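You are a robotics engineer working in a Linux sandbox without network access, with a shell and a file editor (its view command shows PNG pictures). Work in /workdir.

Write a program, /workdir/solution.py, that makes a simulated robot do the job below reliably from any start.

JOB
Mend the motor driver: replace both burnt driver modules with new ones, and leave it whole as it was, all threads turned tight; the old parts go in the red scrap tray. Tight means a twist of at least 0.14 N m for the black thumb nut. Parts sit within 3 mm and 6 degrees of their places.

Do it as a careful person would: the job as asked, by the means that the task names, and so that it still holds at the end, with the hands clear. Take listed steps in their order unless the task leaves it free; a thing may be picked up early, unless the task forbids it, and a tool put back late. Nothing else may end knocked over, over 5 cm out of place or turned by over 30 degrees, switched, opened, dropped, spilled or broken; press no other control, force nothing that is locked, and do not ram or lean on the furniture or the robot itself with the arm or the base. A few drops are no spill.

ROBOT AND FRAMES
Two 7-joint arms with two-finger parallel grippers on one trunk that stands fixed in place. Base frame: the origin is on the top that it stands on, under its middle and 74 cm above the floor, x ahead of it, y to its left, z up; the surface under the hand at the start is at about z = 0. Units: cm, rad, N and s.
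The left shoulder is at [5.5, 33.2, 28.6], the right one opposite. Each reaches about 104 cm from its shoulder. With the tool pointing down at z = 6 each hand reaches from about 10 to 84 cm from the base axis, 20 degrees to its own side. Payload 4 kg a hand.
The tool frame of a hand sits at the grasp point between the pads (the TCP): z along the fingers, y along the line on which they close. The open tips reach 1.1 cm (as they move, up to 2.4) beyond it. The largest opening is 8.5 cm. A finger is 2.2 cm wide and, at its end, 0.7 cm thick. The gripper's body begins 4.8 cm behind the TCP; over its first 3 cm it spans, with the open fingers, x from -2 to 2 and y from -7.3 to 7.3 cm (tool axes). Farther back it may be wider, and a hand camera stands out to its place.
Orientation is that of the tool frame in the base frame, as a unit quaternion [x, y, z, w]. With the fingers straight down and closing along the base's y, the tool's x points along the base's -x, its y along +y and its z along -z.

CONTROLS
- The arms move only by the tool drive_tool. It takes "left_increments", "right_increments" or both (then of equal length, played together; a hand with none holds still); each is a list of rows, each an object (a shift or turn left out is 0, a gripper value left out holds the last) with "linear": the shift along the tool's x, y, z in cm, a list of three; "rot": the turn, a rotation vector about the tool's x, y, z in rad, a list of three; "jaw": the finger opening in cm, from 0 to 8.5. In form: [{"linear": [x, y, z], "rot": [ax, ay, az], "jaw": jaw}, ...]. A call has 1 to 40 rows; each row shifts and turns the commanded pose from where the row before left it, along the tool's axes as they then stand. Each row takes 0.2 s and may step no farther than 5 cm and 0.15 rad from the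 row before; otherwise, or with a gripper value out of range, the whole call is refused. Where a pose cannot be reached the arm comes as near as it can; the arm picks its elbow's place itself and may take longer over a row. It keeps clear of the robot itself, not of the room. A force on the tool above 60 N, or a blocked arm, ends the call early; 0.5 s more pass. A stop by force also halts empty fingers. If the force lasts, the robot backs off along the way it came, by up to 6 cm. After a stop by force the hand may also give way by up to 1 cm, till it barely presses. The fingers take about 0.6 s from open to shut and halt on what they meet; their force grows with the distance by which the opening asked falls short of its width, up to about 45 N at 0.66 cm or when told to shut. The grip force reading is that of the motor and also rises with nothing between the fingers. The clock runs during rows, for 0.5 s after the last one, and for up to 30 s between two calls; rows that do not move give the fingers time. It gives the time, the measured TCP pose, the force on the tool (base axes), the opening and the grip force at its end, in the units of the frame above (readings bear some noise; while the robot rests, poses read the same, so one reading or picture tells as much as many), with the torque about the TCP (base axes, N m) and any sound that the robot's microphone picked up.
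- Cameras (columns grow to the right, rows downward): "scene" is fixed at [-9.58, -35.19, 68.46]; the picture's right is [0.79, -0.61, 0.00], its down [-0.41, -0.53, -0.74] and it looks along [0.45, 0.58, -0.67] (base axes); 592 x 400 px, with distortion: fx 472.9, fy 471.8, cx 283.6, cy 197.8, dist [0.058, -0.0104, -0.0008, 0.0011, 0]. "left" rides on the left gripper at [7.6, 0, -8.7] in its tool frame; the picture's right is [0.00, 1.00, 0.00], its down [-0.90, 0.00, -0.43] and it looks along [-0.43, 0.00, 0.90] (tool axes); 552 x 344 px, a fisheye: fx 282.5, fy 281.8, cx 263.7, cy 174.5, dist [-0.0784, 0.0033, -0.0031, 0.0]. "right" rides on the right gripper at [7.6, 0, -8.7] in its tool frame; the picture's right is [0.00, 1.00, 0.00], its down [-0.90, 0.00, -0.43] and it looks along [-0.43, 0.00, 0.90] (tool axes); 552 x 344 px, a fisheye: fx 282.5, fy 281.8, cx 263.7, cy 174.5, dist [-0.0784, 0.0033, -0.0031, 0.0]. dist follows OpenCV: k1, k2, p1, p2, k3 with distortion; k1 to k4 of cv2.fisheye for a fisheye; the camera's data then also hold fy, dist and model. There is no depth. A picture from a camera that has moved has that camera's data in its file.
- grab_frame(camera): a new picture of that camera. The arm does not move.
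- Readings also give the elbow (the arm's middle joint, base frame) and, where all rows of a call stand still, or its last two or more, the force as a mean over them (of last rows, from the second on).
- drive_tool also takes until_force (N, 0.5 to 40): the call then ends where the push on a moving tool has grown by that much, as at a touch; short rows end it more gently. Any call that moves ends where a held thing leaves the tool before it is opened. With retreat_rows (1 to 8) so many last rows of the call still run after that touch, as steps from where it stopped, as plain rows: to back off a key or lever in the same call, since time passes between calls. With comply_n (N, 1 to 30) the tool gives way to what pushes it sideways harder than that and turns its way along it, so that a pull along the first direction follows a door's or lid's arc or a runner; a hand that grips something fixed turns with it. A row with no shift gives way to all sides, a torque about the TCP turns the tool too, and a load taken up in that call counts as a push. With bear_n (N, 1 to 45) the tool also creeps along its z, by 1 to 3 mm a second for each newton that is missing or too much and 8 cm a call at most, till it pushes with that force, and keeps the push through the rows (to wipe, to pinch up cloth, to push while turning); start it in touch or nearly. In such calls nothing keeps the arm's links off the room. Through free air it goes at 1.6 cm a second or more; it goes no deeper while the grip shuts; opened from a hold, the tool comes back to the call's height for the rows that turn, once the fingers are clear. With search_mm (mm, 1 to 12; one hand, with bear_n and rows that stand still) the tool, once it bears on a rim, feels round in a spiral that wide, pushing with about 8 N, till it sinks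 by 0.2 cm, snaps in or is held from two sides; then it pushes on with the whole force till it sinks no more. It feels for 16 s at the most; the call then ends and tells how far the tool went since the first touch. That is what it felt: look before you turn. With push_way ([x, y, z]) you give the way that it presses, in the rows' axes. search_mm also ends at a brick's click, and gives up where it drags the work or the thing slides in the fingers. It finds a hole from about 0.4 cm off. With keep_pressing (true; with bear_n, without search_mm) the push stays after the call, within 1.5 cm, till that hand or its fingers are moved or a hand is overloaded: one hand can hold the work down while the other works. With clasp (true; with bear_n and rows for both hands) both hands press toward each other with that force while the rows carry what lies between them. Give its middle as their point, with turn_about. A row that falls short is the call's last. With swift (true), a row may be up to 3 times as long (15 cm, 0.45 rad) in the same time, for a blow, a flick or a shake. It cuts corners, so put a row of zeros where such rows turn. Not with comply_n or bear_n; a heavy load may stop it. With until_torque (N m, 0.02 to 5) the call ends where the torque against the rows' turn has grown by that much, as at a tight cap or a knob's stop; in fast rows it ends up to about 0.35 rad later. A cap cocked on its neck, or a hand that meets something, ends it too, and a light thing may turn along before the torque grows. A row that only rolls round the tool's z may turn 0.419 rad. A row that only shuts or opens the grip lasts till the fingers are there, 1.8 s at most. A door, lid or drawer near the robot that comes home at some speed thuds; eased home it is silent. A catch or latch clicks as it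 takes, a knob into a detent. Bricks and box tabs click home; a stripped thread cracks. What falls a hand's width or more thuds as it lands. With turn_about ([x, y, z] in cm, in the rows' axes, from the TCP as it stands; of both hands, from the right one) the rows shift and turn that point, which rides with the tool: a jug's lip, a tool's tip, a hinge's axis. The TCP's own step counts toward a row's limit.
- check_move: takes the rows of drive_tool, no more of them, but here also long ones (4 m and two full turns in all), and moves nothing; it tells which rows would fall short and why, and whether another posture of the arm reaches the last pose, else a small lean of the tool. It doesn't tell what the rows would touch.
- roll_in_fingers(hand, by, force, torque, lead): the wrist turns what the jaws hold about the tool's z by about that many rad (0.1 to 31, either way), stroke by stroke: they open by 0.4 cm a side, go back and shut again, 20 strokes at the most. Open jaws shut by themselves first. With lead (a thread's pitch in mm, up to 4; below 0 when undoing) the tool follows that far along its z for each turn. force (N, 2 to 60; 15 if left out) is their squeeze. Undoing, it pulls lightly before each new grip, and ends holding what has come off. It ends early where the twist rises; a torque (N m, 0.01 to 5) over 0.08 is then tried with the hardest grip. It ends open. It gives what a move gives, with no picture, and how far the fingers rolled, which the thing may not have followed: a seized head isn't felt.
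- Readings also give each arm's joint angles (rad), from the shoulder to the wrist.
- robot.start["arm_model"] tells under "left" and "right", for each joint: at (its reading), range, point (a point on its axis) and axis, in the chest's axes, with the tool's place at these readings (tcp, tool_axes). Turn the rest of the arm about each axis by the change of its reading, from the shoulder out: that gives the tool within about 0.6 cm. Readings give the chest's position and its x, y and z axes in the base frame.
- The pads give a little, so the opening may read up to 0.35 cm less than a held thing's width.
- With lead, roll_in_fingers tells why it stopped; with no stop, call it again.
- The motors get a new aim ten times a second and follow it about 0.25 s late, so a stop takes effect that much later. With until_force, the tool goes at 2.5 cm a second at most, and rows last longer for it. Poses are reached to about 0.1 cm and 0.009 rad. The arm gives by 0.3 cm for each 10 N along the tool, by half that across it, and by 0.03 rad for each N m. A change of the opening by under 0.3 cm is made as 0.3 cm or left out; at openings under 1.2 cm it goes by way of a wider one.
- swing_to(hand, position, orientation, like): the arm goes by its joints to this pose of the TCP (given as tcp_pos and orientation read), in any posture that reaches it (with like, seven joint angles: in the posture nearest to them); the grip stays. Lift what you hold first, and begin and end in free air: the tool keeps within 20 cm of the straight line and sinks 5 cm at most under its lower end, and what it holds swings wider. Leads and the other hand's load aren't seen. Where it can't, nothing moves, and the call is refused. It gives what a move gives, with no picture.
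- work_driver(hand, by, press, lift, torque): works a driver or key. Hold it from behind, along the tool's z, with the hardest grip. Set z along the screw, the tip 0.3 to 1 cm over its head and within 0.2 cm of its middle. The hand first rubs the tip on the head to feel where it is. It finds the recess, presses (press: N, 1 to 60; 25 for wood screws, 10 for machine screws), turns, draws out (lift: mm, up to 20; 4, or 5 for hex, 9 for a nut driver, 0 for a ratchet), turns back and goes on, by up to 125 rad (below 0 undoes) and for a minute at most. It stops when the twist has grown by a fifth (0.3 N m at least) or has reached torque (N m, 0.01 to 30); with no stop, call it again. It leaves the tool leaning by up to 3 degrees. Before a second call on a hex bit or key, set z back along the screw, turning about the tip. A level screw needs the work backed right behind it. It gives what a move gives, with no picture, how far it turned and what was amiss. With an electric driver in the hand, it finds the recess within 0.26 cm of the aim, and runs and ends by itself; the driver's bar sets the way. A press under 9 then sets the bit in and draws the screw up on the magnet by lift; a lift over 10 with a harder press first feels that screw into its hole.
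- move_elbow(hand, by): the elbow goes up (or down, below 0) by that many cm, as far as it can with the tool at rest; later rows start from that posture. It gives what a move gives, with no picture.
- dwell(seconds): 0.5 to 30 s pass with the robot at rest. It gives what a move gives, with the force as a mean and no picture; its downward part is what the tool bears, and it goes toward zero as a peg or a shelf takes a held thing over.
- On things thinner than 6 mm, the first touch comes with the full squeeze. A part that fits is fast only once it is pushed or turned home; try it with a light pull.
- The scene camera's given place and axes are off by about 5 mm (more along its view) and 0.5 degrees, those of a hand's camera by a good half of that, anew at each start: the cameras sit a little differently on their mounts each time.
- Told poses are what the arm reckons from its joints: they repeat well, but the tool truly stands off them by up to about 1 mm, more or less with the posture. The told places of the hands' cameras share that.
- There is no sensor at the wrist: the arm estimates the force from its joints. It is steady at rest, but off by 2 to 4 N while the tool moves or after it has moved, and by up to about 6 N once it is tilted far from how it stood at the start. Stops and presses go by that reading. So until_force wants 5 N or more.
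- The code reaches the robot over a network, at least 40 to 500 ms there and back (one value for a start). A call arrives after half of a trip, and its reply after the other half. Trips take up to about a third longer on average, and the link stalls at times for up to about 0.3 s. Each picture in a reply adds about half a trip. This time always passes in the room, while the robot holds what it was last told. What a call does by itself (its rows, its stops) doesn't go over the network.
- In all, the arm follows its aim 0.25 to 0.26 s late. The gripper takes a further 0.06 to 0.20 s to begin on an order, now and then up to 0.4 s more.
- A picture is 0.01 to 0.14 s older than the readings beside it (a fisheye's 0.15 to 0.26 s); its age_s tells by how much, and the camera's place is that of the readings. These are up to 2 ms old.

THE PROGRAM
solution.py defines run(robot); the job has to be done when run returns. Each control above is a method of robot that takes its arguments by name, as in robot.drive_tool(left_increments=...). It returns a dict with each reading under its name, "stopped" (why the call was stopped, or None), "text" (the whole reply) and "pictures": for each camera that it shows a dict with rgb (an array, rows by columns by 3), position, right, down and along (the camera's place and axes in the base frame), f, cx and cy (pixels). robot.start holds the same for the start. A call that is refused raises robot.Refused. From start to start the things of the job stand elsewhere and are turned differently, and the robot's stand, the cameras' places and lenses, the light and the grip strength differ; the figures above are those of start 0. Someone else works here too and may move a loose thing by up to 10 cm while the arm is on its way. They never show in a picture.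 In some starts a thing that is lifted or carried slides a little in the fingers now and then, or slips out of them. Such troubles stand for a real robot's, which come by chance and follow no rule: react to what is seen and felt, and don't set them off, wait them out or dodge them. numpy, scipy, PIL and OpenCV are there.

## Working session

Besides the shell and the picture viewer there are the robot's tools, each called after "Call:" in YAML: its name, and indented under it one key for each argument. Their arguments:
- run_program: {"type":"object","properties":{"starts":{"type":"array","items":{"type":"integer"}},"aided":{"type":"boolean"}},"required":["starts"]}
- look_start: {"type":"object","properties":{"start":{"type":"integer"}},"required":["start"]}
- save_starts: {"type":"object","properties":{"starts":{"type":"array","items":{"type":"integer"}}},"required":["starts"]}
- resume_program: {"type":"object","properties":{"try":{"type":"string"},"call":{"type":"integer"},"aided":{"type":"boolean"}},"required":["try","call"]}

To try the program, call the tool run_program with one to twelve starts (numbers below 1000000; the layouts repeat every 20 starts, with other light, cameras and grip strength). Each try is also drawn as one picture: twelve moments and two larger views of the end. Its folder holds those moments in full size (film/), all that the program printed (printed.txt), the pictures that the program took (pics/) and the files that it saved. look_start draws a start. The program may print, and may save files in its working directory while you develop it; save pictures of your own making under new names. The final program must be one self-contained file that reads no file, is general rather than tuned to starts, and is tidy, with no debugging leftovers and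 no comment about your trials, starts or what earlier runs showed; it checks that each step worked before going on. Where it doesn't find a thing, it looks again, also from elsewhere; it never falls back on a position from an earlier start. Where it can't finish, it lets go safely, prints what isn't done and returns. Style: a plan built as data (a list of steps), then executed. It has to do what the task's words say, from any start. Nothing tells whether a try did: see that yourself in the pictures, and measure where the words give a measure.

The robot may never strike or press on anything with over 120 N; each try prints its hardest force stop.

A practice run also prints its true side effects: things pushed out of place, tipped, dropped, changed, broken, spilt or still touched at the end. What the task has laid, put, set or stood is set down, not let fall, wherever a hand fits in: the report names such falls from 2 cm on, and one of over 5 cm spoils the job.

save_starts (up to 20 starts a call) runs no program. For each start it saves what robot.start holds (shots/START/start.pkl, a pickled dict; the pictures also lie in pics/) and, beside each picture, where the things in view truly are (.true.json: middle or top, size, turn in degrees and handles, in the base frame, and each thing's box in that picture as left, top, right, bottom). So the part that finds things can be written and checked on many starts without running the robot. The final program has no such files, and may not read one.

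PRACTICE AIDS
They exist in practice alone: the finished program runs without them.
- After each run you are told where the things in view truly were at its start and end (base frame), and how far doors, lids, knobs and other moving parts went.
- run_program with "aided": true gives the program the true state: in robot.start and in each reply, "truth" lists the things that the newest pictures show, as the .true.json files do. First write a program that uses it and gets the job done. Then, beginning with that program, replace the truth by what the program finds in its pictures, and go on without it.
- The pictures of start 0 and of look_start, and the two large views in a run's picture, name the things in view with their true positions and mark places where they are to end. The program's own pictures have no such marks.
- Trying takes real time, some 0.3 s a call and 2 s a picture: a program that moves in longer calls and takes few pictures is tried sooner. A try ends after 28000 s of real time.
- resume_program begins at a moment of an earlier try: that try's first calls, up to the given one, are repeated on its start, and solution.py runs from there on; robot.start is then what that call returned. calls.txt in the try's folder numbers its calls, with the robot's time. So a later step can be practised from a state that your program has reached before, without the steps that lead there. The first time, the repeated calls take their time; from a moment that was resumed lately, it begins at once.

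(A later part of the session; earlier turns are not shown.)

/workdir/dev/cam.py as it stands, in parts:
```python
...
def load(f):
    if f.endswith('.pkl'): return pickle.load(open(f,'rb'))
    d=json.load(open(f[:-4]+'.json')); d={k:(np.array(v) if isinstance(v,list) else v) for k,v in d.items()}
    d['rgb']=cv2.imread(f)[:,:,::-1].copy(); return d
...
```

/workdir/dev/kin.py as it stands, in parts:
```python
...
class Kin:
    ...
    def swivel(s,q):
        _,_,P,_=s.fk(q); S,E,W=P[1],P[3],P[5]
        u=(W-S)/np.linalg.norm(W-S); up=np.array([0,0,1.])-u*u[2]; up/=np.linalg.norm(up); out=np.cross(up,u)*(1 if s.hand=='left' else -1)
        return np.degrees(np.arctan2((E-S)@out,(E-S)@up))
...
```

```bash
cd /workdir && python3 - <<'EOF'
import pickle,json,sys
sys.path.insert(0,'dev')
from kin import *
kl,kr=Kin('left'),Kin('right')
for i in range(20):
  for j in (i,i+20):
    s=pickle.load(open(f'/workdir/shots/{j}/start.pkl','rb'))
    t=json.load(open(f'shots/{j}/pics/000_scene.true.json'))
    t=t if isinstance(t,list) else t.get('things',t)
    C=[x['centre'][:2] for x in t if 'chassis' in x['name']]
    M=[(x['centre'],x.get('tilt')) for x in t if 'red driver' in x['name']]
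    ql,qr=np.array(s['left_joint angles']),np.array(s['right_joint angles'])
    if j==i: print(j,C,np.round(s['left_tcp_pos']),ql[:3],round(kl.swivel(ql)),'|',np.round(s['right_tcp_pos']),qr[:3],round(kr.swivel(qr))); ref=(C,ql,qr,M)
    else: print('    same',C==ref[0],np.abs(ql-ref[1]).max()<.02,np.abs(qr-ref[2]).max()<.02,M==ref[3], s['chest position'])
EOF
```

```text
0 [[33.5, 17.0]] [40. 37. 29.] [-1.15  0.52 -1.56] 41 | [37. -3. 30.] [ 0.7   0.32 -0.09] 2
    same True False False True [0.0, -0.0, 28.56]
1 [[28.5, 7.0]] [52. 16. 24.] [-0.12  0.61 -0.79] 28 | [ 42. -18.  24.] [-0.19  0.38 -0.79] 18
    same True False False False [0.02, 0.0, 28.59]
2 [[33.5, 7.0]] [35. 13. 37.] [0.96 0.1  0.41] -3 | [ 44. -14.  27.] [ 0.01  0.36 -0.62] 15
    same True False False True [-0.01, 0.01, 28.58]
3 [[28.5, 17.0]] [48. 42. 24.] [0.55 0.55 1.18] -35 | [46. -4. 24.] [ 0.42  0.5  -0.32] 10
    same True False True True [-0.01, -0.01, 28.58]
4 [[33.5, 12.0]] [38. 25. 31.] [-0.62  0.16 -0.98] 10 | [ 43. -16.  29.] [-0.11  0.35 -0.75] 17
    same True False False True [-0.0, -0.0, 28.57]
5 [[28.5, 17.0]] [44. 39. 24.] [0.76 0.5  1.34] -35 | [38. -1. 26.] [ 0.76  0.37 -0.03] 1
    same True False False True [-0.0, -0.0, 28.56]
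6 [[33.5, 12.0]] [38. 26. 31.] [-0.39  0.08 -0.63] 4 | [45. -9. 28.] [ 0.23  0.43 -0.5 ] 14
    same True False False True [-0.01, -0.0, 28.58]
7 [[33.5, 12.0]] [47. 28. 24.] [-0.61  0.57 -1.15] 35 | [ 45. -11.  27.] [ 0.11  0.41 -0.58] 15
    same True False False True [0.0, -0.0, 28.57]
8 [[33.5, 12.0]] [41. 20. 27.] [-0.26  0.28 -0.76] 14 | [ 44. -14.  26.] [ 0.    0.4  -0.67] 17
    same True False False True [-0.01, 0.0, 28.59]
9 [[28.5, 2.0]] [46.  6. 24.] [ 0.37  0.5  -0.37] 12 | [ 31. -22.  37.] [ 0.66 -0.12  0.22] 2
    same True False False True [-0.0, 0.0, 28.58]
10 [[33.5, 12.0]] [47. 27. 24.] [-0.45  0.46 -0.87] 24 | [45. -9. 24.] [ 0.28  0.45 -0.41] 12
    same True False False True [0.01, -0.01, 28.58]
11 [[33.5, 12.0]] [30. 22. 35.] [ 1.6  -0.25  0.93] 19 | [ 45. -10.  24.] [ 0.21  0.45 -0.49] 14
    same True False False True [0.02, -0.0, 28.58]
12 [[33.5, 12.0]] [45. 31. 24.] [-0.77  0.54 -1.22] 35 | [ 45. -11.  24.] [ 0.11  0.44 -0.57] 16
    same True False False True [-0.01, -0.01, 28.55]
13 [[33.5, 12.0]] [46. 29. 24.] [-0.71  0.6  -1.27] 39 | [37. -8. 31.] [ 0.46  0.23 -0.28] 5
    same True False False True [0.0, 0.0, 28.6]
14 [[28.5, 17.0]] [26. 27. 32.] [ 1.41 -0.41  0.72] 30 | [37. -3. 26.] [ 0.69  0.34 -0.1 ] 3
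    same True False False True [0.01, 0.0, 28.56]
15 [[28.5, 12.0]] [47. 27. 24.] [-0.41  0.42 -0.76] 19 | [ 44. -12.  27.] [0.85 0.36 0.49] -11
    same True False False True [0.01, -0.0, 28.57]
16 [[33.5, 12.0]] [39. 25. 32.] [ 0.15  0.07 -0.09] 1 | [ 43. -15.  26.] [-0.07  0.37 -0.71] 17
    same True False False True [-0.02, 0.0, 28.56]
17 [[33.5, 17.0]] [34. 31. 37.] [ 1.68 -0.42  1.1 ] 38 | [38. -0. 31.] [ 0.79  0.35 -0.01] 1
    same True False False True [0.01, -0.01, 28.59]
18 [[33.5, 12.0]] [41. 21. 31.] [ 2.44 -0.71  1.37] 59 | [ 44. -13.  31.] [-0.3   0.66 -1.41] 49
    same True False False True [-0.0, -0.02, 28.55]
19 [[33.5, 12.0]] [48. 25. 26.] [-0.4   0.47 -0.87] 25 | [45. -8. 24.] [ 0.28  0.47 -0.44] 13
    same True False False True [-0.01, 0.0, 28.59]
```

```bash
cd /workdir && cat > dev/base2.py <<'EOF'
import numpy as np, cv2, pickle, json, time
from scipy.spatial.transform import Rotation as Rot
np.set_printoptions(suppress=True, precision=2, linewidth=200)

def down(yaw=0.0, pitch=0.0, roll=0.0):
    return Rot.from_euler('ZYX', [yaw, pitch, roll], degrees=True).as_matrix() @ np.diag([-1.0, 1.0, -1.0])
def turn(v): return Rot.from_rotvec(v).as_matrix()
def unit(v): return np.asarray(v, float) / (np.linalg.norm(v) + 1e-12)
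CAM = np.array([7.6, 0, -8.7]); ALONG = np.array([-0.43, 0, 0.903])
def tr(r, *names):
    out = [t for t in r.get('truth') or [] if any(n in t['name'] for n in names) and 'centre' in t]
    for t in out: print('   TRUE', t['name'], t['centre'], t.get('yaw'), t.get('tilt'))
    return out

def swing_twist(R0, R1):
    z0, z1 = R0[:, 2], R1[:, 2]
    ax = np.cross(z0, z1); sw = unit(ax) * np.arctan2(np.linalg.norm(ax), z0 @ z1)
    M = (turn(sw) @ R0).T @ R1
    return sw, np.arctan2(M[1, 0], M[0, 0])

class Chain:
    def __init__(s, start, hand):
        m = start['arm_model'][hand]; chest = np.array(start['chest position']); B = np.array(start['chest axes']).T
        s.side = 1 if hand == 'left' else -1
        s.at = np.array(m['at']); s.points = np.array(m['point']) @ B.T + chest
        s.axes = np.array([unit(B @ a) for a in m['axis']])
        s.tcp = B @ m['tcp'] + chest; s.R = B @ np.array(m['tool_axes']).T; s.range = np.array(m['range'])
    def forward(s, q):
        R = np.eye(3); t = np.zeros(3); P = []; A = []
        for point, axis, Ri in zip(s.points, s.axes, turn(s.axes * (q - s.at)[:, None])):
            P.append(R @ point + t); A.append(R @ axis)
            t = R @ (point - Ri @ point) + t; R = R @ Ri
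        return R @ s.tcp + t, R @ s.R, np.array(P), np.array(A)
    def swivel(s, q):
        P = s.forward(q)[2]; u = unit(P[5] - P[1]); up = unit([0, 0, 1] - u * u[2]); e = P[3] - P[1]
        return np.arctan2(s.side * e @ np.cross(up, u), e @ up)
    def solve(s, q, p, R, swivel=None):
        q = np.array(q, float)
        for _ in range(60):
            p0, R0, P, A = s.forward(q)
            J = np.vstack([np.cross(A, p0 - P).T / 40, A.T]); e = np.r_[(p - p0) / 40, Rot.from_matrix(R @ R0.T).as_rotvec()]
            if swivel is not None:
                now = s.swivel(q)
                J = np.vstack([J, [(s.swivel(q + 1e-4 * d) - now) / 1e-4 if i < 4 else 0 for i, d in enumerate(np.eye(7))]]); e = np.r_[e, swivel - now]
            if np.abs(e).max() < 1e-3: return q
            dq = J.T @ np.linalg.solve(J @ J.T + 1e-4 * np.eye(len(e)), e)
            q += dq * min(1, 0.3 / np.abs(dq).max())
        return None
    def posture(s, p, R, swivel):
        wrist = p - 31 * R[:, 2] - s.points[1]
        lean = -s.side * np.sign(swivel or -1) * 0.5
        q = np.array([-s.side * (np.arctan2(wrist[1], wrist[0]) - lean), 0.5, -lean * s.side * -1 * -1, 1.9, 0, 0.8, 0])
        q[2] = -np.sign(swivel or -1) * 0.5
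        q[6] = s.side * swing_twist(s.forward(q)[1], R)[1]
        q = s.solve(q, p, R, swivel)
        if q is None: return None
        q[6] = (q[6] + np.pi) % (2 * np.pi) - np.pi
        return q if (q > s.range[:, 0] + 0.03).all() and (q < s.range[:, 1] - 0.03).all() else None

class Arm:
    def __init__(s, robot, hand):
        s.r, s.h = robot, hand
        s.k = Chain(robot.start, hand); s.sg = s.k.side
        s.last = robot.start
        s.sync()
    def sync(s):
        s.p, s.R, s.var = s.pos, s.rot, 1.0
    @property
    def pos(s): return np.array(s.last[s.h + '_tcp_pos'], float)
    @property
    def rot(s): return Rot.from_quat(s.last[s.h + '_orientation']).as_matrix()
    @property
    def force(s): return np.array(s.last[s.h + '_ft_force'], float)
    @property
    def torque(s): return np.array(s.last[s.h + '_ft_torque'], float)
    @property
    def q(s): return np.array(s.last[s.h + '_joint angles'], float)
    @property
    def width(s): return s.last[s.h + '_grip_width']
    def rows(s, p0, R0, p1, R1, step=4.0, rate=0.14, jaw=None):
        sw, tw = swing_twist(R0, R1)
        n = int(max(1, np.ceil(np.linalg.norm(p1 - p0) / step), np.ceil((np.linalg.norm(sw) + abs(tw)) / rate)))
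        Rs = [turn(sw * i / n) @ R0 @ turn([0, 0, tw * i / n]) for i in range(n + 1)]
        out = []
        for A, B in zip(Rs, Rs[1:]):
            row = {'linear': (A.T @ (p1 - p0) / n).tolist(), 'rot': Rot.from_matrix(A.T @ B).as_rotvec().tolist()}
            if jaw is not None: row['jaw'] = jaw
            out.append(row)
        return out
    def state(s, tag):
        r = s.last
        print(f"{s.h[0]} {tag} -> {s.pos} F {s.force} T {s.torque} w {s.width} g {r[s.h+'_grip_force']} q7 {s.q[6]:.2f} sw {np.degrees(s.k.swivel(s.q)):.0f} el {np.round(r[s.h+'_elbow'])} t {r['t']} {(r['stopped'] or '')[:130]}", {k: v for k, v in r.items() if not k.startswith(('left', 'right', 'chest', 'text', 'truth', 'pictures', 'stop', 'hardest', 'arm_model')) and k != 't'} or '', flush=True)
    def drive(s, rows, tag=None, **kw):
        for i in range(0, len(rows), 40):
            s.last = s.r.drive_tool(**{s.h + '_increments': rows[i:i + 40]}, **kw)
            if s.last['stopped']: break
        for row in rows:
            s.p = s.p + s.R @ np.array(row.get('linear', [0, 0, 0])); s.R = s.R @ turn(row.get('rot', [0, 0, 0]))
        if s.last['stopped'] or 'bear_n' in kw: s.sync()
        if tag: s.state(tag)
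        return s.last
    def go(s, p, R=None, step=4.0, jaw=None, check=True, **kw):
        p = np.array(p, float); R = s.R if R is None else R
        s.var += (np.linalg.norm(p - s.p) / 10) ** 2
        res = s.drive(s.rows(s.p, s.R, p, R, step, jaw=jaw), **kw)
        s.state(f"go err {s.pos-p}")
        k = 1.0 if np.linalg.norm(s.pos - p) > 0.3 else s.var / (s.var + 1)
        s.p = s.p + k * (s.pos - s.p); s.R = s.R @ turn(k * Rot.from_matrix(s.R.T @ s.rot).as_rotvec()); s.var = max(k, 0.15)
        if check and not kw and np.linalg.norm(s.pos - p) > 0.8: raise RuntimeError('short')
        return res
    def shift(s, d, step=4.0, **kw):
        d = np.array(d, float)
        return s.drive(s.rows(s.p, s.R, s.p + d, s.R, step), f'shift {d}', **kw)
    def jaw(s, w, n=1):
        return s.drive([{'jaw': w}] * n, f'jaw {w}')
    def spin(s, a):
        n = int(np.ceil(abs(a) / 0.41))
        return [{'rot': [0, 0, a / n]}] * n if n else []
    def swing(s, p, R, q):
        s.last = s.r.swing_to(hand=s.h, position=list(map(float, p)), orientation=Rot.from_matrix(R).as_quat().tolist(), like=list(map(float, q)))
        s.p, s.R, s.var = np.array(p, float), R, 0.15
        if s.last['stopped']: s.sync()
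    def travel(s, p, R, swivel=-20, q7=None):
        p = np.array(p, float); q0, p0 = s.q, s.pos
        goal = s.k.posture(p, R, np.radians(swivel))
        if goal is None: raise RuntimeError(f'no posture {p}')
        if q7 is not None:
            R = R @ turn([0, 0, s.sg * (q7 - goal[6])]); goal[6] = q7
        z0 = s.rot[:, 2]
        for n in range(1, 9):
            way = [q0]
            for i in range(1, n):
                q = q0 + (goal - q0) * i / n; Ri = s.k.forward(q)[1]
                zi = unit(z0 + (R[:, 2] - z0) * i / n); ax = np.cross(Ri[:, 2], zi)
                qi = s.k.solve(q, p0 + (p - p0) * i / n, turn(ax) @ Ri)
                way.append(q if qi is None else qi)
            way.append(goal)
            dev = max(np.linalg.norm(s.k.forward((a + b) / 2)[0] - (s.k.forward(a)[0] + s.k.forward(b)[0]) / 2) for a, b in zip(way, way[1:]))
            if dev < 1.0: break
        for q in way[1:-1]: s.swing(*s.k.forward(q)[:2], q)
        s.swing(p, R, goal)
        s.state(f'travel n={n} dev {dev:.1f} err {s.pos-p} dq {np.abs(s.q-goal).max():.2f}')
    def look(s, target, R, dist, **kw):
        return s.travel(np.array(target) - R @ (CAM + ALONG * dist), R, **kw)
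    def snap(s, name):
        res = s.r.grab_frame(camera=s.h)
        pic = res['pictures'][s.h]
        pic = dict(pic); pic['tcp'] = s.pos; pic['R'] = s.rot; pic['truth'] = res.get('truth'); pic['width'] = s.width; pic['q'] = s.q
        pickle.dump(pic, open(name + '.pkl', 'wb'))
        return pic
    def roll(s, **kw):
        s.last = s.r.roll_in_fingers(hand=s.h, **kw); s.state(f'roll {kw}'); s.sync(); return s.last
EOF
python3 - <<'EOF'
import re
s=open('/workdir/dev/base2.py').read()
s=s.replace("""        lean = -s.side * np.sign(swivel or -1) * 0.5
        q = np.array([-s.side * (np.arctan2(wrist[1], wrist[0]) - lean), 0.5, -lean * s.side * -1 * -1, 1.9, 0, 0.8, 0])
        q[2] = -np.sign(swivel or -1) * 0.5
""","""        lean = -np.sign(swivel) * 0.6
        q = np.array([lean - s.side * np.arctan2(wrist[1], wrist[0]), 0.5, lean, 1.9, 0, 0.8, 0])
""")
open('/workdir/dev/base2.py','w').write(s)
EOF
cat > tmp/t.py <<'EOF'
exec(open('/workdir/dev/base2.py').read())
st=pickle.load(open('/workdir/shots/0/start.pkl','rb'))
for h in ['left','right']:
  k=Chain(st,h)
  for C in [(28.5,2),(33.5,2),(28.5,17),(33.5,17)]:
    for d,yaw in [((0,-7.8,10),90),((0,7.8,10),90),((0,0,20),180),((2.5,25.5,4),180),((-15,-28,3),180),((-15,-9,3),180)]:
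        p=np.array([C[0],C[1],0])+d
        out=[]
        for sw in [-20,-5]:
            q=k.posture(p,down(yaw),np.radians(sw))
            out.append('None' if q is None else f'{q} el {k.forward(q)[2][3].round()}')
        print(h,p,*out)
EOF
python3 tmp/t.py
```

```text
left [28.5 -5.8 10. ] [ 1.44  0.64  0.6   1.81 -0.47  0.84  0.96] el [10.  8. 62.] [ 1.16  0.58  0.17  1.8  -0.14  0.77  0.66] el [16. 12. 64.]
left [28.5  9.8 10. ] [ 1.4   0.47  0.81  2.22 -0.56  0.66  1.38] el [10. 14. 66.] [ 0.99  0.38  0.24  2.21 -0.17  0.57  0.95] el [15. 20. 68.]
left [28.5  2.  20. ] [ 1.61  0.38  0.9   1.9  -0.35  1.03 -0.56] el [ 6. 17. 67.] [ 1.16  0.3   0.28  1.88 -0.1   0.97 -0.83] el [12. 22. 69.]
left [31.  27.5  4. ] [ 0.73  0.56  0.71  2.48 -1.05  0.41  0.9 ] el [23. 18. 64.] [ 0.38  0.49  0.21  2.47 -0.48  0.22  0.29] el [25. 26. 66.]
left [ 13.5 -26.    3. ] [ 1.66  0.98  0.44  1.27 -0.44  0.98 -1.15] el [ 3. -2. 52.] [ 1.51  0.96  0.13  1.26 -0.13  0.93 -1.35] el [ 9. -1. 53.]
left [13.5 -7.   3. ] [ 1.77  0.72  0.56  2.   -0.66  0.61 -0.76] el [ 1.  5. 60.] [ 1.5   0.67  0.16  1.99 -0.21  0.5  -1.18] el [ 8.  7. 62.]
left [33.5 -5.8 10. ] [ 1.32  0.68  0.57  1.72 -0.46  0.88  1.02] el [13.  7. 61.] [ 1.06  0.63  0.16  1.71 -0.13  0.82  0.74] el [19. 12. 63.]
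left [33.5  9.8 10. ] [ 1.23  0.51  0.74  2.11 -0.53  0.71  1.42] el [14. 13. 65.] [ 0.86  0.44  0.22  2.1  -0.16  0.62  1.04] el [18. 20. 67.]
left [33.5  2.  20. ] [ 1.41  0.44  0.8   1.8  -0.35  1.06 -0.48] el [10. 15. 67.] [ 1.02  0.36  0.24  1.78 -0.1   1.01 -0.74] el [14. 20. 68.]
left [36.  27.5  4. ] [ 0.67  0.6   0.66  2.33 -0.87  0.47  0.72] el [25. 19. 63.] [ 0.33  0.53  0.2   2.32 -0.32  0.32  0.15] el [26. 27. 65.]
left [ 18.5 -26.    3. ] [ 1.57  1.    0.44  1.23 -0.44  1.   -1.08] el [ 7. -3. 51.] [ 1.42  0.97  0.13  1.22 -0.13  0.95 -1.27] el [12. -1. 52.]
left [18.5 -7.   3. ] [ 1.64  0.73  0.55  1.96 -0.64  0.63 -0.67] el [ 5.  5. 60.] [ 1.38  0.68  0.16  1.95 -0.2   0.52 -1.08] el [12.  7. 61.]
left [28.5  9.2 10. ] [ 1.41  0.47  0.8   2.21 -0.55  0.67  1.36] el [10. 14. 66.] [ 1.    0.39  0.24  2.2  -0.17  0.57  0.94] el [15. 20. 67.]
left [28.5 24.8 10. ] [ 1.15  0.36  1.03  2.47 -0.61  0.56  1.95] el [13. 19. 68.] [ 0.63  0.25  0.34  2.46 -0.19  0.45  1.45] el [15. 27. 69.]
left [28.5 17.  20. ] [ 1.91  0.25  1.56  2.2  -0.31  0.96 -0.17] el [ 3. 22. 69.] [ 1.47  0.08  0.93  2.19 -0.08  0.9  -0.49] el [ 7. 29. 71.]
left [31.  42.5  4. ] [ 0.15  0.57  0.7   2.45 -1.    0.42  1.42] el [29. 30. 64.] [-0.21  0.5   0.21  2.44 -0.43  0.24  0.81] el [26. 38. 66.]
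left [ 13.5 -11.    3. ] [ 1.75  0.76  0.53  1.87 -0.6   0.67 -0.86] el [ 1.  4. 59.] [ 1.5   0.72  0.15  1.86 -0.18  0.58 -1.23] el [ 8.  5. 60.]
left [13.5  8.   3. ] [ 1.77  0.6   0.67  2.48 -1.13  0.4  -0.09] el [ 2.  9. 63.] [ 1.43  0.53  0.2   2.46 -0.57  0.19 -0.69] el [10. 12. 65.]
left [33.5  9.2 10. ] [ 1.24  0.52  0.73  2.1  -0.53  0.71  1.41] el [14. 13. 65.] [ 0.87  0.45  0.22  2.08 -0.16  0.63  1.02] el [18. 19. 66.]
left [33.5 24.8 10. ] [ 0.97  0.42  0.89  2.33 -0.58  0.62  1.94] el [17. 19. 67.] [ 0.51  0.33  0.28  2.32 -0.18  0.51  1.48] el [18. 27. 68.]
left [33.5 17.  20. ] [ 1.51  0.29  1.22  2.09 -0.33  0.98 -0.1 ] el [ 8. 20. 69.] [ 0.92  0.17  0.46  2.07 -0.09  0.92 -0.41] el [11. 28. 70.]
left [36.  42.5  4. ] [ 0.17  0.6   0.65  2.3  -0.84  0.49  1.17] el [30. 30. 63.] [-0.16  0.54  0.2   2.29 -0.3   0.34  0.62] el [27. 37. 65.]
left [ 18.5 -11.    3. ] [ 1.63  0.78  0.53  1.83 -0.58  0.69 -0.77] el [ 5.  3. 58.] [ 1.39  0.73  0.15  1.82 -0.18  0.61 -1.13] el [12.  5. 60.]
left [18.5  8.   3. ] [ 1.59  0.61  0.66  2.42 -1.04  0.42 -0.02] el [ 6.  9. 63.] [ 1.25  0.54  0.2   2.4  -0.46  0.23 -0.63] el [13. 13. 65.]
right [28.5 -5.8 10. ] [ 1.43  0.5   0.75  2.13 -0.54  0.7  -1.89] el [ 10. -13.  65.] [ 1.05  0.43  0.22  2.12 -0.16  0.61 -2.28] el [ 15. -18.  67.]
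right [28.5  9.8 10. ] [ 1.44  0.69  0.56  1.69 -0.45  0.9  -2.26] el [10. -6. 61.] [ 1.19  0.64  0.16  1.68 -0.13  0.83 -2.54] el [ 16. -10.  62.]
right [28.5  2.  20. ] [ 1.56  0.44  0.8   1.79 -0.36  1.06 -0.64] el [  7. -15.  66.] [ 1.17  0.37  0.24  1.78 -0.1   1.01 -0.9 ] el [ 12. -19.  68.]
right [31.  27.5  4. ] [ 1.34  1.1   0.42  0.95 -0.4   1.16 -0.97] el [15.  3. 48.] [ 1.22  1.08  0.12  0.94 -0.12  1.13 -1.11] el [19.  2. 48.]
right [ 13.5 -26.    3. ] None None
right [13.5 -7.   3. ] [ 1.77  0.6   0.66  2.44 -1.08  0.41 -0.16] el [ 2. -9. 63.] [ 1.44  0.53  0.2   2.43 -0.51  0.21 -0.77] el [  9. -12.  65.]
right [33.5 -5.8 10. ] [ 1.27  0.55  0.69  2.02 -0.51  0.75 -1.84] el [ 13. -12.  64.] [ 0.93  0.48  0.2   2.01 -0.15  0.66 -2.2 ] el [ 18. -18.  66.]
right [33.5  9.8 10. ] [ 1.32  0.73  0.54  1.59 -0.44  0.94 -2.21] el [14. -6. 60.] [ 1.09  0.69  0.15  1.58 -0.13  0.88 -2.46] el [19. -9. 61.]
right [33.5  2.  20. ] [ 1.39  0.49  0.72  1.69 -0.36  1.09 -0.56] el [ 10. -13.  66.] [ 1.05  0.43  0.21  1.68 -0.1   1.04 -0.81] el [ 15. -18.  67.]
right [36.  27.5  4. ] [ 1.24  1.15  0.41  0.81 -0.39  1.24 -0.93] el [19.  3. 45.] [ 1.15  1.14  0.12  0.8  -0.12  1.21 -1.05] el [22.  2. 46.]
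right [ 18.5 -26.    3. ] None None
right [18.5 -7.   3. ] [ 1.6   0.61  0.65  2.39 -1.    0.43 -0.09] el [ 6. -8. 63.] [ 1.27  0.55  0.2   2.38 -0.42  0.25 -0.69] el [ 13. -12.  64.]
right [28.5  9.2 10. ] [ 1.44  0.68  0.57  1.71 -0.45  0.89 -2.25] el [10. -6. 61.] [ 1.18  0.63  0.16  1.7  -0.13  0.82 -2.53] el [ 16. -10.  62.]
right [28.5 24.8 10. ] [ 1.4   0.94  0.45  1.09 -0.39  1.18 -2.54] el [13.  1. 53.] [ 1.26  0.92  0.13  1.09 -0.11  1.14 -2.7 ] el [17. -1. 54.]
right [28.5 17.  20. ] [ 1.44  0.68  0.54  1.3  -0.35  1.25 -0.89] el [10. -6. 61.] [ 1.23  0.65  0.16  1.29 -0.1   1.21 -1.07] el [15. -9. 62.]
right [31.  42.5  4. ] None None
right [ 13.5 -11.    3. ] None None
right [13.5  8.   3. ] [ 1.77  0.73  0.55  1.97 -0.65  0.62 -0.78] el [ 1. -5. 60.] [ 1.5   0.68  0.16  1.96 -0.2   0.52 -1.2 ] el [ 8. -7. 61.]
right [33.5  9.2 10. ] [ 1.32  0.72  0.54  1.61 -0.44  0.93 -2.19] el [13. -6. 60.] [ 1.09  0.68  0.16  1.6  -0.13  0.87 -2.46] el [ 19. -10.  61.]
right [33.5 24.8 10. ] [ 1.3   0.99  0.44  0.98 -0.38  1.24 -2.49] el [16.  1. 51.] [ 1.18  0.97  0.13  0.97 -0.11  1.2  -2.63] el [20. -1. 52.]
right [33.5 17.  20. ] [ 1.32  0.73  0.52  1.2  -0.35  1.3  -0.83] el [14. -6. 60.] [ 1.14  0.7   0.15  1.19 -0.1   1.26 -1.  ] el [18. -8. 61.]
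right [36.  42.5  4. ] None None
right [ 18.5 -11.    3. ] [ 1.54  0.59  0.67  2.5  -1.17  0.39  0.18] el [ 7. -9. 63.] [ 1.2   0.52  0.21  2.49 -0.63  0.17 -0.4 ] el [ 14. -13.  65.]
right [18.5  8.   3. ] [ 1.64  0.74  0.55  1.93 -0.63  0.64 -0.7 ] el [ 5. -4. 59.] [ 1.38  0.69  0.16  1.92 -0.2   0.54 -1.09] el [12. -7. 61.]
```

```bash
cd /workdir && cat > dev/e8.py <<'EOF'
def run(robot):
    a = Arm(robot, 'right'); l = Arm(robot, 'left')
    C = np.array(tr(robot.start, 'chassis')[0]['centre']) * [1, 1, 0]
    a.travel([min(a.pos[0], C[0]), a.pos[1], 21], down(0), -5, q7=0)
    a.travel([33, -50, 21], down(0), 5, q7=0)
    l.travel([min(l.pos[0], C[0]), min(l.pos[1], C[1] + 12), 21], down(180))
    for dy in [-7.8, 7.8]:
        l.travel(C + [0, dy, 14], down(90), -10, q7=1.2)
        for i in range(3):
            l.drive([{'jaw': 1.2}] + l.spin(-2.8), f'stroke{i}'); print('    ', l.q)
            l.drive([{'jaw': 2.7}] + l.spin(2.8), 'back'); print('    ', l.q)
    l.travel(C + [9.5, 2, 12], down(90))
    l.travel(C + [7, 13.5, 8], down(180))
    l.travel(C + [0, 0, 14], down(180))
    l.travel(C + [-15, -26, 8], down(250))
EOF
cat dev/base2.py dev/e8.py > solution.py
```

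```text
(no output)
```

Call:
run_program:
  starts: [9,14,18]
  aided: true

```text
start 9: the program ran to its end; ended at 110 s after 41 calls; force stops 0; side effects: none; picture: runs/013_start9/film.png
truly, at the start (base frame, cm): heat sink middle [28.5, 2.0, 4.5], turned -90.0 degrees; fan block middle [28.5, 2.0, 6.0], turned -90.0 degrees; yellow fan guard middle [28.5, 2.0, 7.1], turned -90.0 degrees; red driver module middle [13.3, -15.0, 0.8], turned -76.0 degrees; red driver module middle [14.6, -22.2, 0.8], turned -39.0 degrees; black thumb nut middle [28.5, 9.8, 8.2], turned -90.0 degrees; black thumb nut middle [28.5, -5.8, 8.2], turned -90.0 degrees; red scrap tray top [32.0, -16.5, 1.4], turned -90.0 degrees; driver leaflet middle [54.7, -1.8, 13.3], turned -89.0 degrees; driver chassis middle [28.5, 2.0, 4.6], turned -90.0 degrees; repair fixture board middle [28.5, 4.0, 1.0], turned -90.0 degrees; red scrap tray middle [32.0, -16.5, 2.1], turned -90.0 degrees; yellow cloth middle [27.7, -40.8, 2.3], its own corners [[37.1, -39.8, 0.1], [33.1, -46.1, 0.1], [22.2, -44.9, 0.1], [24.7, -31.2, 1.0]], 22% lying open
truly, at the end (base frame, cm): heat sink middle [28.5, 2.0, 4.5], turned -90.0 degrees; fan block middle [28.5, 2.0, 6.0], turned -90.0 degrees; yellow fan guard middle [28.5, 2.0, 7.1], turned -90.0 degrees; red driver module middle [13.3, -15.0, 0.8], turned -76.0 degrees; red driver module middle [14.6, -22.2, 0.8], turned -39.0 degrees; black thumb nut middle [28.5, 9.8, 8.2], turned -90.0 degrees; black thumb nut middle [28.5, -5.8, 8.2], turned -90.0 degrees; red scrap tray top [32.0, -16.5, 1.4], turned -90.0 degrees; red scrap tray middle [32.0, -16.5, 2.1], turned -90.0 degrees; yellow cloth middle [27.7, -40.8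, 2.3], its own corners [[37.1, -39.8, 0.1], [33.1, -46.1, 0.1], [22.2, -44.9, 0.1], [24.7, -31.2, 1.0]], 22% lying open; servo box middle [18.5, -66.0, 1.7], turned -87.0 degrees; driver chassis middle [28.5, 2.0, 4.6], turned -90.0 degrees; repair fixture board middle [28.5, 4.0, 1.0], turned -90.0 degrees; carton leaflet middle [49.4, -80.0, 13.3], turned -90.0 degrees; screen box middle [24.5, -83.0, 1.5], turned -87.0 degrees; logger box middle [2.5, -66.0, 2.0], turned -87.0 degrees
  1. 55.] t 59.0  
     [ 1.81  0.89  1.36  1.78 -0.92  1.27 -0.97]
l back -> [28.58 -5.8  14.02] F [-1.1  0.2  0.6] T [ 0.22 -0.06  0.1 ] w 2.67 g 0.0 q7 0.55 sw 25 el [27. 20. 63.] t 62.0  
     [ 0.58  0.64 -0.72  1.74  0.5   0.96  0.55]
l stroke2 -> [28.47 -5.87 13.97] F [-0.8  1.5  0.4] T [-0.27 -0.06  0.  ] w 1.16 g 0.1 q7 -0.97 sw -54 el [-1.  1. 55.] t 65.3  
     [ 1.81  0.89  1.36  1.78 -0.92  1.27 -0.97]
l back -> [28.54 -5.83 14.05] F [-1.   1.1  0.6] T [-0.28 -0.11  0.05] w 2.67 g 0.1 q7 0.54 sw 25 el [27. 20. 63.] t 68.1  
     [ 0.58  0.64 -0.72  1.73  0.5   0.96  0.54]
l travel n=3 dev 0.5 err [-0.01  0.02  0.  ] dq 0.06 -> [28.49  9.82 14.  ] F [-0.2  1.   0.6] T [-0.24 -0.12 -0.13] w 2.67 g 0.0 q7 1.16 sw -9 el [11. 21. 69.] t 73.5  
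l stroke0 -> [28.47  9.77 14.04] F [-0.1  2.3  0.8] T [-0.44  0.11 -0.26] w 1.2 g 0.0 q7 -0.77 sw -59 el [ 0.  1. 56.] t 76.6  
     [ 1.79  0.86  1.65  2.18 -0.92  1.24 -0.77]
l back -> [28.52  9.83 14.02] F [-2.9  1.4  1.9] T [-0.45 -0.36 -0.16] w 2.67 g 0.0 q7 0.73 sw 8 el [18. 28. 69.] t 79.4  
     [ 0.49  0.32 -0.38  2.14  0.18  0.71  0.73]
l stroke1 -> [28.47  9.8  14.05] F [-3.1  1.4  1.6] T [-0.14 -0.4   0.02] w 1.2 g 0.2 q7 -0.77 sw -59 el [ 0.  1. 56.] t 82.4  
     [ 1.79  0.85  1.65  2.18 -0.92  1.24 -0.77]
l back -> [28.59  9.82 14.04] F [-1.8  0.5  0.2] T [-0.06 -0.27  0.11] w 2.67 g 0.0 q7 0.73 sw 8 el [18. 27. 69.] t 85.3  
     [ 0.5   0.31 -0.37  2.14  0.18  0.71  0.73]
l stroke2 -> [28.47  9.71 13.99] F [ 0.5 -0.6  0.7] T [ 0.09  0.03 -0.01] w 1.2 g 0.1 q7 -0.77 sw -59 el [ 0.  1. 56.] t 88.2  
     [ 1.79  0.85  1.65  2.18 -0.92  1.24 -0.77]
l back -> [28.58  9.81 14.  ] F [-0.8  2.4  1.4] T [-0.34 -0.02 -0.02] w 2.67 g 0.1 q7 0.74 sw 8 el [18. 27. 69.] t 91.3  
     [ 0.49  0.32 -0.38  2.14  0.18  0.71  0.74]
l travel n=2 dev 0.7 err [ 0.03 -0.04 -0.08] dq 0.04 -> [38.03  3.96 11.92] F [-1.6  1.8 -0.1] T [-0.33 -0.25 -0.11] w 2.67 g 0.1 q7 1.28 sw -21 el [15. 11. 63.] t 95.5  
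l travel n=1 dev 0.6 err [ 0.01 -0.04  0.  ] dq 0.04 -> [35.51 15.46  8.  ] F [-0.9  1.2  1.3] T [-0.15 -0.42  0.02] w 2.67 g 0.0 q7 0.07 sw -19 el [18. 15. 65.] t 99.8  
l travel n=2 dev 0.3 err [ 0.   -0.05  0.05] dq 0.04 -> [28.5   1.95 14.05] F [-0.2  1.2 -0.1] T [-0.11 -0.24 -0.11] w 2.67 g 0.1 q7 -0.51 sw -19 el [ 8. 14. 66.] t 103.0  
l travel n=2 dev 1.0 err [-0.01  0.   -0.01] dq 0.00 -> [ 13.49 -24.     7.99] F [-0.5  1.1  1.4] T [-0.1  -0.1  -0.26] w 2.67 g 0.0 q7 -2.37 sw -20 el [ 3.  1. 55.] t 109.9

start 14: the program ran to its end; ended at 107 s after 38 calls; force stops 0; side effects: none; picture: runs/013_start14/film.png
truly, at the start (base frame, cm): heat sink middle [28.5, 17.0, 4.5], turned -90.0 degrees; fan block middle [28.5, 17.0, 6.0], turned -90.0 degrees; yellow fan guard middle [28.5, 17.0, 7.1], turned -90.0 degrees; red driver module middle [14.8, 8.8, 0.8], turned 160.0 degrees; red driver module middle [13.8, -6.9, 0.8], turned 26.0 degrees; black thumb nut middle [28.5, 24.8, 8.2], turned -90.0 degrees; black thumb nut middle [28.5, 9.2, 8.2], turned -90.0 degrees; red scrap tray top [32.0, -1.5, 1.4], turned -90.0 degrees; red scrap tray middle [32.0, -1.5, 2.1], turned -90.0 degrees; driver leaflet middle [55.9, 10.4, 13.3], turned -93.0 degrees; driver chassis middle [28.5, 17.0, 4.6], turned -90.0 degrees; repair fixture board middle [28.5, 19.0, 1.0], turned -90.0 degrees; yellow cloth middle [27.7, -25.8, 2.3], its own corners [[37.0, -24.8, 0.1], [33.1, -31.1, 0.1], [22.2, -29.9, 0.1], [24.7, -16.2, 1.0]], 22% lying open
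truly, at the end (base frame, cm): heat sink middle [28.5, 17.0, 4.5], turned -90.0 degrees; fan block middle [28.5, 17.0, 6.0], turned -90.0 degrees; yellow fan guard middle [28.5, 17.0, 7.1], turned -90.0 degrees; red driver module middle [14.8, 8.8, 0.8], turned 160.0 degrees; red driver module middle [13.8, -6.9, 0.8], turned 26.0 degrees; black thumb nut middle [28.5, 24.8, 8.2], turned -90.0 degrees; black thumb nut middle [28.5, 9.2, 8.2], turned -90.0 degrees; red scrap tray top [32.0, -1.5, 1.4], turned -90.0 degrees; red scrap tray middle [32.0, -1.5, 2.1], turned -90.0 degrees; yellow cloth middle [27.7, -25.8, 2.3], its own corners [[37.0, -24.8, 0.1], [33.1, -31.1, 0.1], [22.2, -29.9, 0.1], [24.7, -16.2, 1.0]], 22% lying open; servo box middle [18.5, -51.0, 1.7], turned -87.0 degrees; carton leaflet middle [49.4, -65.0, 13.3], turned -90.0 degrees; screen box middle [24.5, -68.0, 1.5], turned -87.0 degrees; driver chassis middle [28.5, 17.0, 4.6], turned -90.0 degrees; brown carton left top flap middle [14.5, -67.0, 0.8], turned to 0.0 degrees (shut 90.0, open 0.0); repair fixture board middle [28.5, 19.0, 1.0], turned -90.0 degrees
truly, parts that move: brown carton front top flap turns from 90 (shut) to 0 (open) degrees: 0 at the start, 0 to 0 on the way, 0 at the end; brown carton left top flap turns from 90 (shut) to 0 (open) degrees: 0 at the start, 0 to 0 on the way, 0 at the end
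 [-0.  1. 55.] t 51.3  
     [ 1.8   0.88  1.66  2.17 -0.94  1.26 -0.76]
l back -> [28.52  9.21 14.03] F [ 0.1 -0.5  0.3] T [ 0.07  0.   -0.12] w 2.66 g 0.1 q7 0.75 sw 8 el [18. 27. 69.] t 54.4  
     [ 0.51  0.32 -0.37  2.13  0.18  0.72  0.75]
l stroke2 -> [28.46  9.24 14.03] F [-0.4  0.1  1.2] T [-0.12 -0.22 -0.01] w 1.15 g 0.0 q7 -0.75 sw -61 el [-0.  1. 55.] t 58.2  
     [ 1.79  0.88  1.66  2.17 -0.94  1.26 -0.75]
l back -> [28.49  9.33 13.97] F [-0.5  0.2  1.2] T [-0.08  0.05 -0.07] w 2.66 g 0.0 q7 0.76 sw 7 el [18. 27. 69.] t 61.3  
     [ 0.52  0.32 -0.36  2.13  0.16  0.71  0.76]
l travel n=2 dev 0.6 err [-0.03 -0.03 -0.02] dq 0.03 -> [28.47 24.77 13.98] F [-0.5 -1.3  0. ] T [ 0.25 -0.09 -0.07] w 2.66 g 0.1 q7 1.23 sw -11 el [ 9. 26. 70.] t 67.1  
l stroke0 -> [28.5  24.76 14.01] F [-0.9 -0.4  1. ] T [-0.01 -0.1  -0.19] w 1.15 g 0.0 q7 -0.75 sw -53 el [ 9.  5. 60.] t 70.3  
     [ 1.51  0.71  1.8   2.41 -0.81  1.09 -0.75]
l back -> [28.56 24.83 13.97] F [0.4 0.1 0.6] T [-0.01  0.03 -0.03] w 2.66 g 0.0 q7 0.88 sw 1 el [11. 32. 70.] t 73.6  
     [ 0.28  0.13 -0.07  2.38  0.02  0.63  0.88]
l stroke1 -> [28.52 24.79 13.99] F [-0.4  1.1 -0.5] T [-0.27 -0.14 -0.01] w 1.15 g 0.1 q7 -1.04 sw -34 el [ 8. 14. 66.] t 76.7  
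     [ 1.54  0.46  1.6   2.41 -0.64  0.85 -1.04]
l back -> [28.45 24.8  14.04] F [-0.3  0.5  0.9] T [-0.07 -0.11 -0.14] w 2.66 g 0.1 q7 0.81 sw 3 el [12. 33. 70.] t 80.0  
     [ 0.04  0.14 -0.33  2.37  0.08  0.64  0.81]
l stroke2 -> [28.53 24.77 14.02] F [ 0.   0.5 -0.5] T [-0.18 -0.09 -0.08] w 1.15 g 0.1 q7 -1.23 sw -25 el [ 8. 18. 68.] t 83.2  
     [ 1.51  0.34  1.46  2.41 -0.51  0.76 -1.23]
l back -> [28.49 24.82 14.04] F [-1.1 -0.6 -0.8] T [ 0.   -0.18 -0.16] w 2.66 g 0.1 q7 0.77 sw 5 el [12. 34. 70.] t 86.6  
     [-0.06  0.15 -0.45  2.37  0.11  0.64  0.77]
l travel n=2 dev 0.9 err [-0.04 -0.03  0.02] dq 0.07 -> [37.96 18.97 12.02] F [-1.6 -0.2  0.2] T [-0.21 -0.28 -0.2 ] w 2.66 g 0.1 q7 1.63 sw -18 el [17. 18. 66.] t 91.3  
l travel n=1 dev 0.6 err [ 0.02 -0.02 -0.03] dq 0.04 -> [35.52 30.48  7.97] F [-0.2 -0.9 -0.1] T [ 0.   -0.32  0.12] w 2.66 g 0.1 q7 0.61 sw -19 el [22. 22. 66.] t 95.0  
l travel n=2 dev 0.3 err [ 0.01 -0.04 -0.02] dq 0.05 -> [28.51 16.96 13.98] F [ 0.1  1.  -0.7] T [-0.15 -0.04 -0.04] w 2.66 g 0.0 q7 -0.11 sw -18 el [ 8. 20. 68.] t 98.7  
l travel n=3 dev 0.6 err [-0.04  0.02 -0.05] dq 0.02 -> [13.46 -8.98  7.95] F [-0.3  0.2  0.7] T [-0.08 -0.08  0.01] w 2.66 g 0.0 q7 -2.10 sw -21 el [ 0.  8. 62.] t 106.8

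start 18: the program ran to its end; ended at 106 s after 37 calls; force stops 0; side effects: none; picture: runs/013_start18/film.png
truly, at the start (base frame, cm): heat sink middle [33.5, 12.0, 4.5], turned -90.0 degrees; fan block middle [33.5, 12.0, 6.0], turned -90.0 degrees; yellow fan guard middle [33.5, 12.0, 7.1], turned -90.0 degrees; red driver module middle [21.9, -6.0, 1.8], turned 175.0 degrees; red driver module middle [20.0, -16.7, 0.8], turned 46.0 degrees; black thumb nut middle [33.5, 19.8, 8.2], turned -90.0 degrees; black thumb nut middle [33.5, 4.2, 8.2], turned -90.0 degrees; red scrap tray top [39.1, -2.8, 1.4], turned -180.0 degrees; driver leaflet middle [60.2, 17.4, 13.3], turned -89.0 degrees; driver chassis middle [33.5, 12.0, 4.6], turned -90.0 degrees; red scrap tray middle [39.1, -2.8, 2.1], turned -180.0 degrees; repair fixture board middle [33.5, 14.0, 1.0], turned -90.0 degrees; yellow cloth middle [32.7, -30.8, 2.3], its own corners [[42.0, -29.8, 0.1], [38.1, -36.1, 0.1], [27.2, -34.9, 0.1], [29.7, -21.2, 1.0]], 22% lying open
truly, at the end (base frame, cm): heat sink middle [33.5, 12.0, 4.5], turned -90.0 degrees; fan block middle [33.5, 12.0, 6.0], turned -90.0 degrees; yellow fan guard middle [33.5, 12.0, 7.1], turned -90.0 degrees; red driver module middle [21.9, -6.0, 1.8], turned 175.0 degrees; red driver module middle [20.0, -16.7, 0.8], turned 46.0 degrees; black thumb nut middle [33.5, 19.8, 8.2], turned -90.0 degrees; black thumb nut middle [33.5, 4.2, 8.2], turned -90.0 degrees; red scrap tray top [39.1, -2.8, 1.4], turned -180.0 degrees; servo box middle [23.5, -56.0, 1.7], turned -87.0 degrees; yellow cloth middle [32.7, -30.8, 2.3], its own corners [[42.0, -29.8, 0.1], [38.1, -36.1, 0.1], [27.2, -34.9, 0.1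], [29.7, -21.2, 1.0]], 22% lying open; red scrap tray middle [39.1, -2.8, 2.1], turned -180.0 degrees; screen box middle [29.5, -73.0, 1.5], turned -87.0 degrees; driver chassis middle [33.5, 12.0, 4.6], turned -90.0 degrees; carton leaflet middle [54.4, -70.0, 13.3], turned -90.0 degrees; brown carton left top flap middle [19.5, -72.0, 0.8], turned to 0.0 degrees (shut 90.0, open 0.0); repair fixture board middle [33.5, 14.0, 1.0], turned -90.0 degrees
truly, parts that move: brown carton left top flap turns from 90 (shut) to 0 (open) degrees: 0 at the start, 0 to 0 on the way, 0 at the end
 54.] t 49.1  
     [ 1.67  0.92  1.52  1.95 -0.96  1.31 -0.85]
l back -> [33.5   4.15 14.  ] F [-0.2  0.3  0.5] T [-0.24  0.07 -0.18] w 2.75 g 0.1 q7 0.65 sw 15 el [24. 26. 66.] t 52.9  
     [ 0.43  0.48 -0.52  1.9   0.32  0.83  0.65]
l stroke2 -> [33.53  4.22 13.97] F [-0.7 -0.2  0.2] T [ 0.04 -0.25 -0.1 ] w 1.16 g 0.0 q7 -0.85 sw -60 el [ 4. -1. 54.] t 56.7  
     [ 1.67  0.92  1.52  1.95 -0.97  1.31 -0.85]
l back -> [33.57  4.27 13.99] F [-0.9 -0.1  0.1] T [-0.24 -0.19  0.04] w 2.75 g 0.1 q7 0.65 sw 15 el [24. 26. 66.] t 59.9  
     [ 0.43  0.49 -0.52  1.91  0.32  0.83  0.65]
l travel n=2 dev 0.6 err [ 0.03 -0.05  0.  ] dq 0.06 -> [33.53 19.75 14.  ] F [-0.7 -1.1 -0.3] T [ 0.02 -0.19 -0.18] w 2.75 g 0.0 q7 1.18 sw -9 el [14. 24. 69.] t 65.3  
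l stroke0 -> [33.56 19.8  13.99] F [-0.5 -0.1 -0.5] T [-0.09 -0.31 -0.04] w 1.16 g 0.1 q7 -0.71 sw -63 el [11.  0. 55.] t 68.9  
     [ 1.46  0.89  1.72  2.23 -0.93  1.27 -0.71]
l back -> [33.54 19.79 14.03] F [-1.9 -0.5  0. ] T [ 0.05 -0.33  0.1 ] w 2.75 g 0.1 q7 0.81 sw 5 el [17. 31. 69.] t 72.2  
     [ 0.21  0.27 -0.27  2.2   0.11  0.69  0.81]
l stroke1 -> [33.52 19.74 13.94] F [-1.   0.7 -0.4] T [-0.36 -0.25 -0.11] w 1.16 g 0.0 q7 -0.91 sw -46 el [10.  6. 61.] t 75.3  
     [ 1.47  0.68  1.53  2.23 -0.81  1.04 -0.91]
l back -> [33.5  19.84 14.04] F [-0.8 -0.5 -1.2] T [-0.1  -0.13 -0.2 ] w 2.75 g 0.1 q7 0.66 sw 10 el [18. 33. 69.] t 78.4  
     [ 0.01  0.3  -0.54  2.19  0.24  0.7   0.66]
l stroke2 -> [33.5  19.81 13.96] F [-1.2 -0.8 -0.1] T [-0.02 -0.19 -0.13] w 1.16 g 0.1 q7 -0.90 sw -46 el [10.  6. 61.] t 81.6  
     [ 1.47  0.68  1.54  2.24 -0.81  1.04 -0.9 ]
l back -> [33.52 19.87 14.03] F [-1.8 -0.6  0.5] T [-0.11 -0.22  0.02] w 2.75 g 0.0 q7 0.66 sw 10 el [18. 34. 69.] t 84.7  
     [ 0.    0.3  -0.54  2.19  0.24  0.7   0.66]
l travel n=2 dev 0.9 err [ 0.   -0.01 -0.05] dq 0.02 -> [43.   13.99 11.95] F [-1.3 -1.1 -0.2] T [-0.03 -0.09 -0.03] w 2.75 g 0.1 q7 1.56 sw -21 el [20. 15. 64.] t 89.8  
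l travel n=1 dev 0.6 err [-0.02  0.08 -0.02] dq 0.04 -> [40.48 25.58  7.98] F [-0.8 -1.7 -0.1] T [ 0.2  -0.14 -0.11] w 2.75 g 0.0 q7 0.39 sw -19 el [23. 20. 64.] t 94.2  
l travel n=2 dev 0.3 err [-0.05 -0.02 -0.01] dq 0.01 -> [33.45 11.98 13.99] F [-0.9 -0.1 -0.8] T [ 0.11 -0.21 -0.11] w 2.75 g 0.0 q7 -0.15 sw -20 el [11. 16. 67.] t 97.8  
l travel n=2 dev 1.0 err [-0.06 -0.01  0.  ] dq 0.02 -> [ 18.44 -14.01   8.  ] F [-0.3 -0.3  0.5] T [-0.15  0.01 -0.15] w 2.75 g 0.1 q7 -2.11 sw -21 el [ 4.  5. 60.] t 105.5
```

```bash
cd /workdir && cat > dev/e9.py <<'EOF'
def run(robot):
    a = Arm(robot, 'right'); l = Arm(robot, 'left')
    C = np.array(tr(robot.start, 'chassis')[0]['centre']) * [1, 1, 0]
    mods = tr(robot.start, 'module')
    a.travel([min(a.pos[0], C[0]), a.pos[1], 21], down(0), -5, q7=0)
    a.travel([33, -50, 21], down(0), 5, q7=0)
    l.travel([min(l.pos[0], C[0]), min(l.pos[1], C[1] + 12), 21], down(180))
    l.look(C + [0, 0, 7.5], down(180), 26); l.snap('cal0')
    l.look(C + [0, 0, 7.5], down(180), 19); l.snap('cal1')
    l.look(C + [0, 0, 7.5], down(90), 19); l.snap('cal2')
    l.look(C + [0, 0, 7.5], down(270), 19); l.snap('cal3')
    l.look(C + [-6, -19, 1], down(180), 30); l.snap('survey')
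    for i, m in enumerate(mods[:2]):
        l.look(m['centre'], down(180), 19); l.snap(f'mod{i}_180')
        l.look(m['centre'], down(250), 19); l.snap(f'mod{i}_250')
    l.travel(l.pos * [1, 1, 0] + [0, 0, 14], down(180))
    for k, dy in enumerate([-7.8, 7.8]):
        l.travel(C + [0, dy, 13], down(90), -10); l.jaw(2.9); l.snap(f'nut{k}_above')
        l.go(C + [0, dy, 10.1], down(90), step=2)
        for i in range(13):
            l.drive([{'jaw': 1.2}] + l.spin(-2.5) + [{'jaw': 2.7}] + l.spin(2.5) + [{'linear': [0, 0, -0.04]}], f'stroke{i}' if i in (0, 12) else None)
        l.snap(f'nut{k}_loose')
        r = l.roll(by=-15, force=30, lead=-1.0)
        if 'come off' not in (r['stopped'] or ''): return
        l.shift([0, 0, 1.5])
        tr(l.snap(f'nut{k}_up'), 'nut', 'chassis')
        spot = C + [7 - 4 * k, 14.5, 0]
        l.travel(spot + [0, 0, 13], down(180))
        l.go(spot + [0, 0, 4.3])
        l.shift([0, 0, -1.3], until_force=5)
        l.jaw(2.9)
        l.snap(f'nut{k}_down')
        l.go(spot + [0, 0, 13]); l.snap(f'nut{k}_left')
    l.jaw(8.5)
    l.look(C + [0, 0, 7.5], down(180), 19); tr(l.snap('stack_top'), 'sink', 'fan', 'nut')
    l.travel(C + [0, 0, 12], down(90)); l.jaw(5.6); l.snap('stack_above')
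    l.go(C + [0, 0, 3.6 + 0.15 + 2.25], down(90), step=2)
    l.jaw(3.5)
    l.snap('stack_grip')
    l.shift([0, 0, 5.4], step=1)
    tr(l.snap('stack_up'), 'sink', 'fan')
    l.travel(C + [9.5, 2, 11.4], down(90))
    l.go(C + [9.5, 2, 4.0])
    l.shift([0, 0, -1.3], until_force=5)
    l.jaw(5.6)
    l.snap('stack_down')
    l.go(C + [9.5, 2, 12])
    tr(l.snap('stack_left'), 'sink', 'fan')
    l.jaw(8.5)
    l.look(C + [0, 0, 3], down(180, 0), 21); tr(l.snap('open_180'), 'module', 'chassis')
    l.look(C + [0, 0, 3], down(180, 25), 18); l.snap('open_top')
    l.look(C + [0, 0, 3], down(90, 0), 21); l.snap('open_90')
    l.travel(C + [0, 0, 12], down(90))
EOF
cat dev/base2.py dev/e9.py > solution.py
```

```text
(no output)
```

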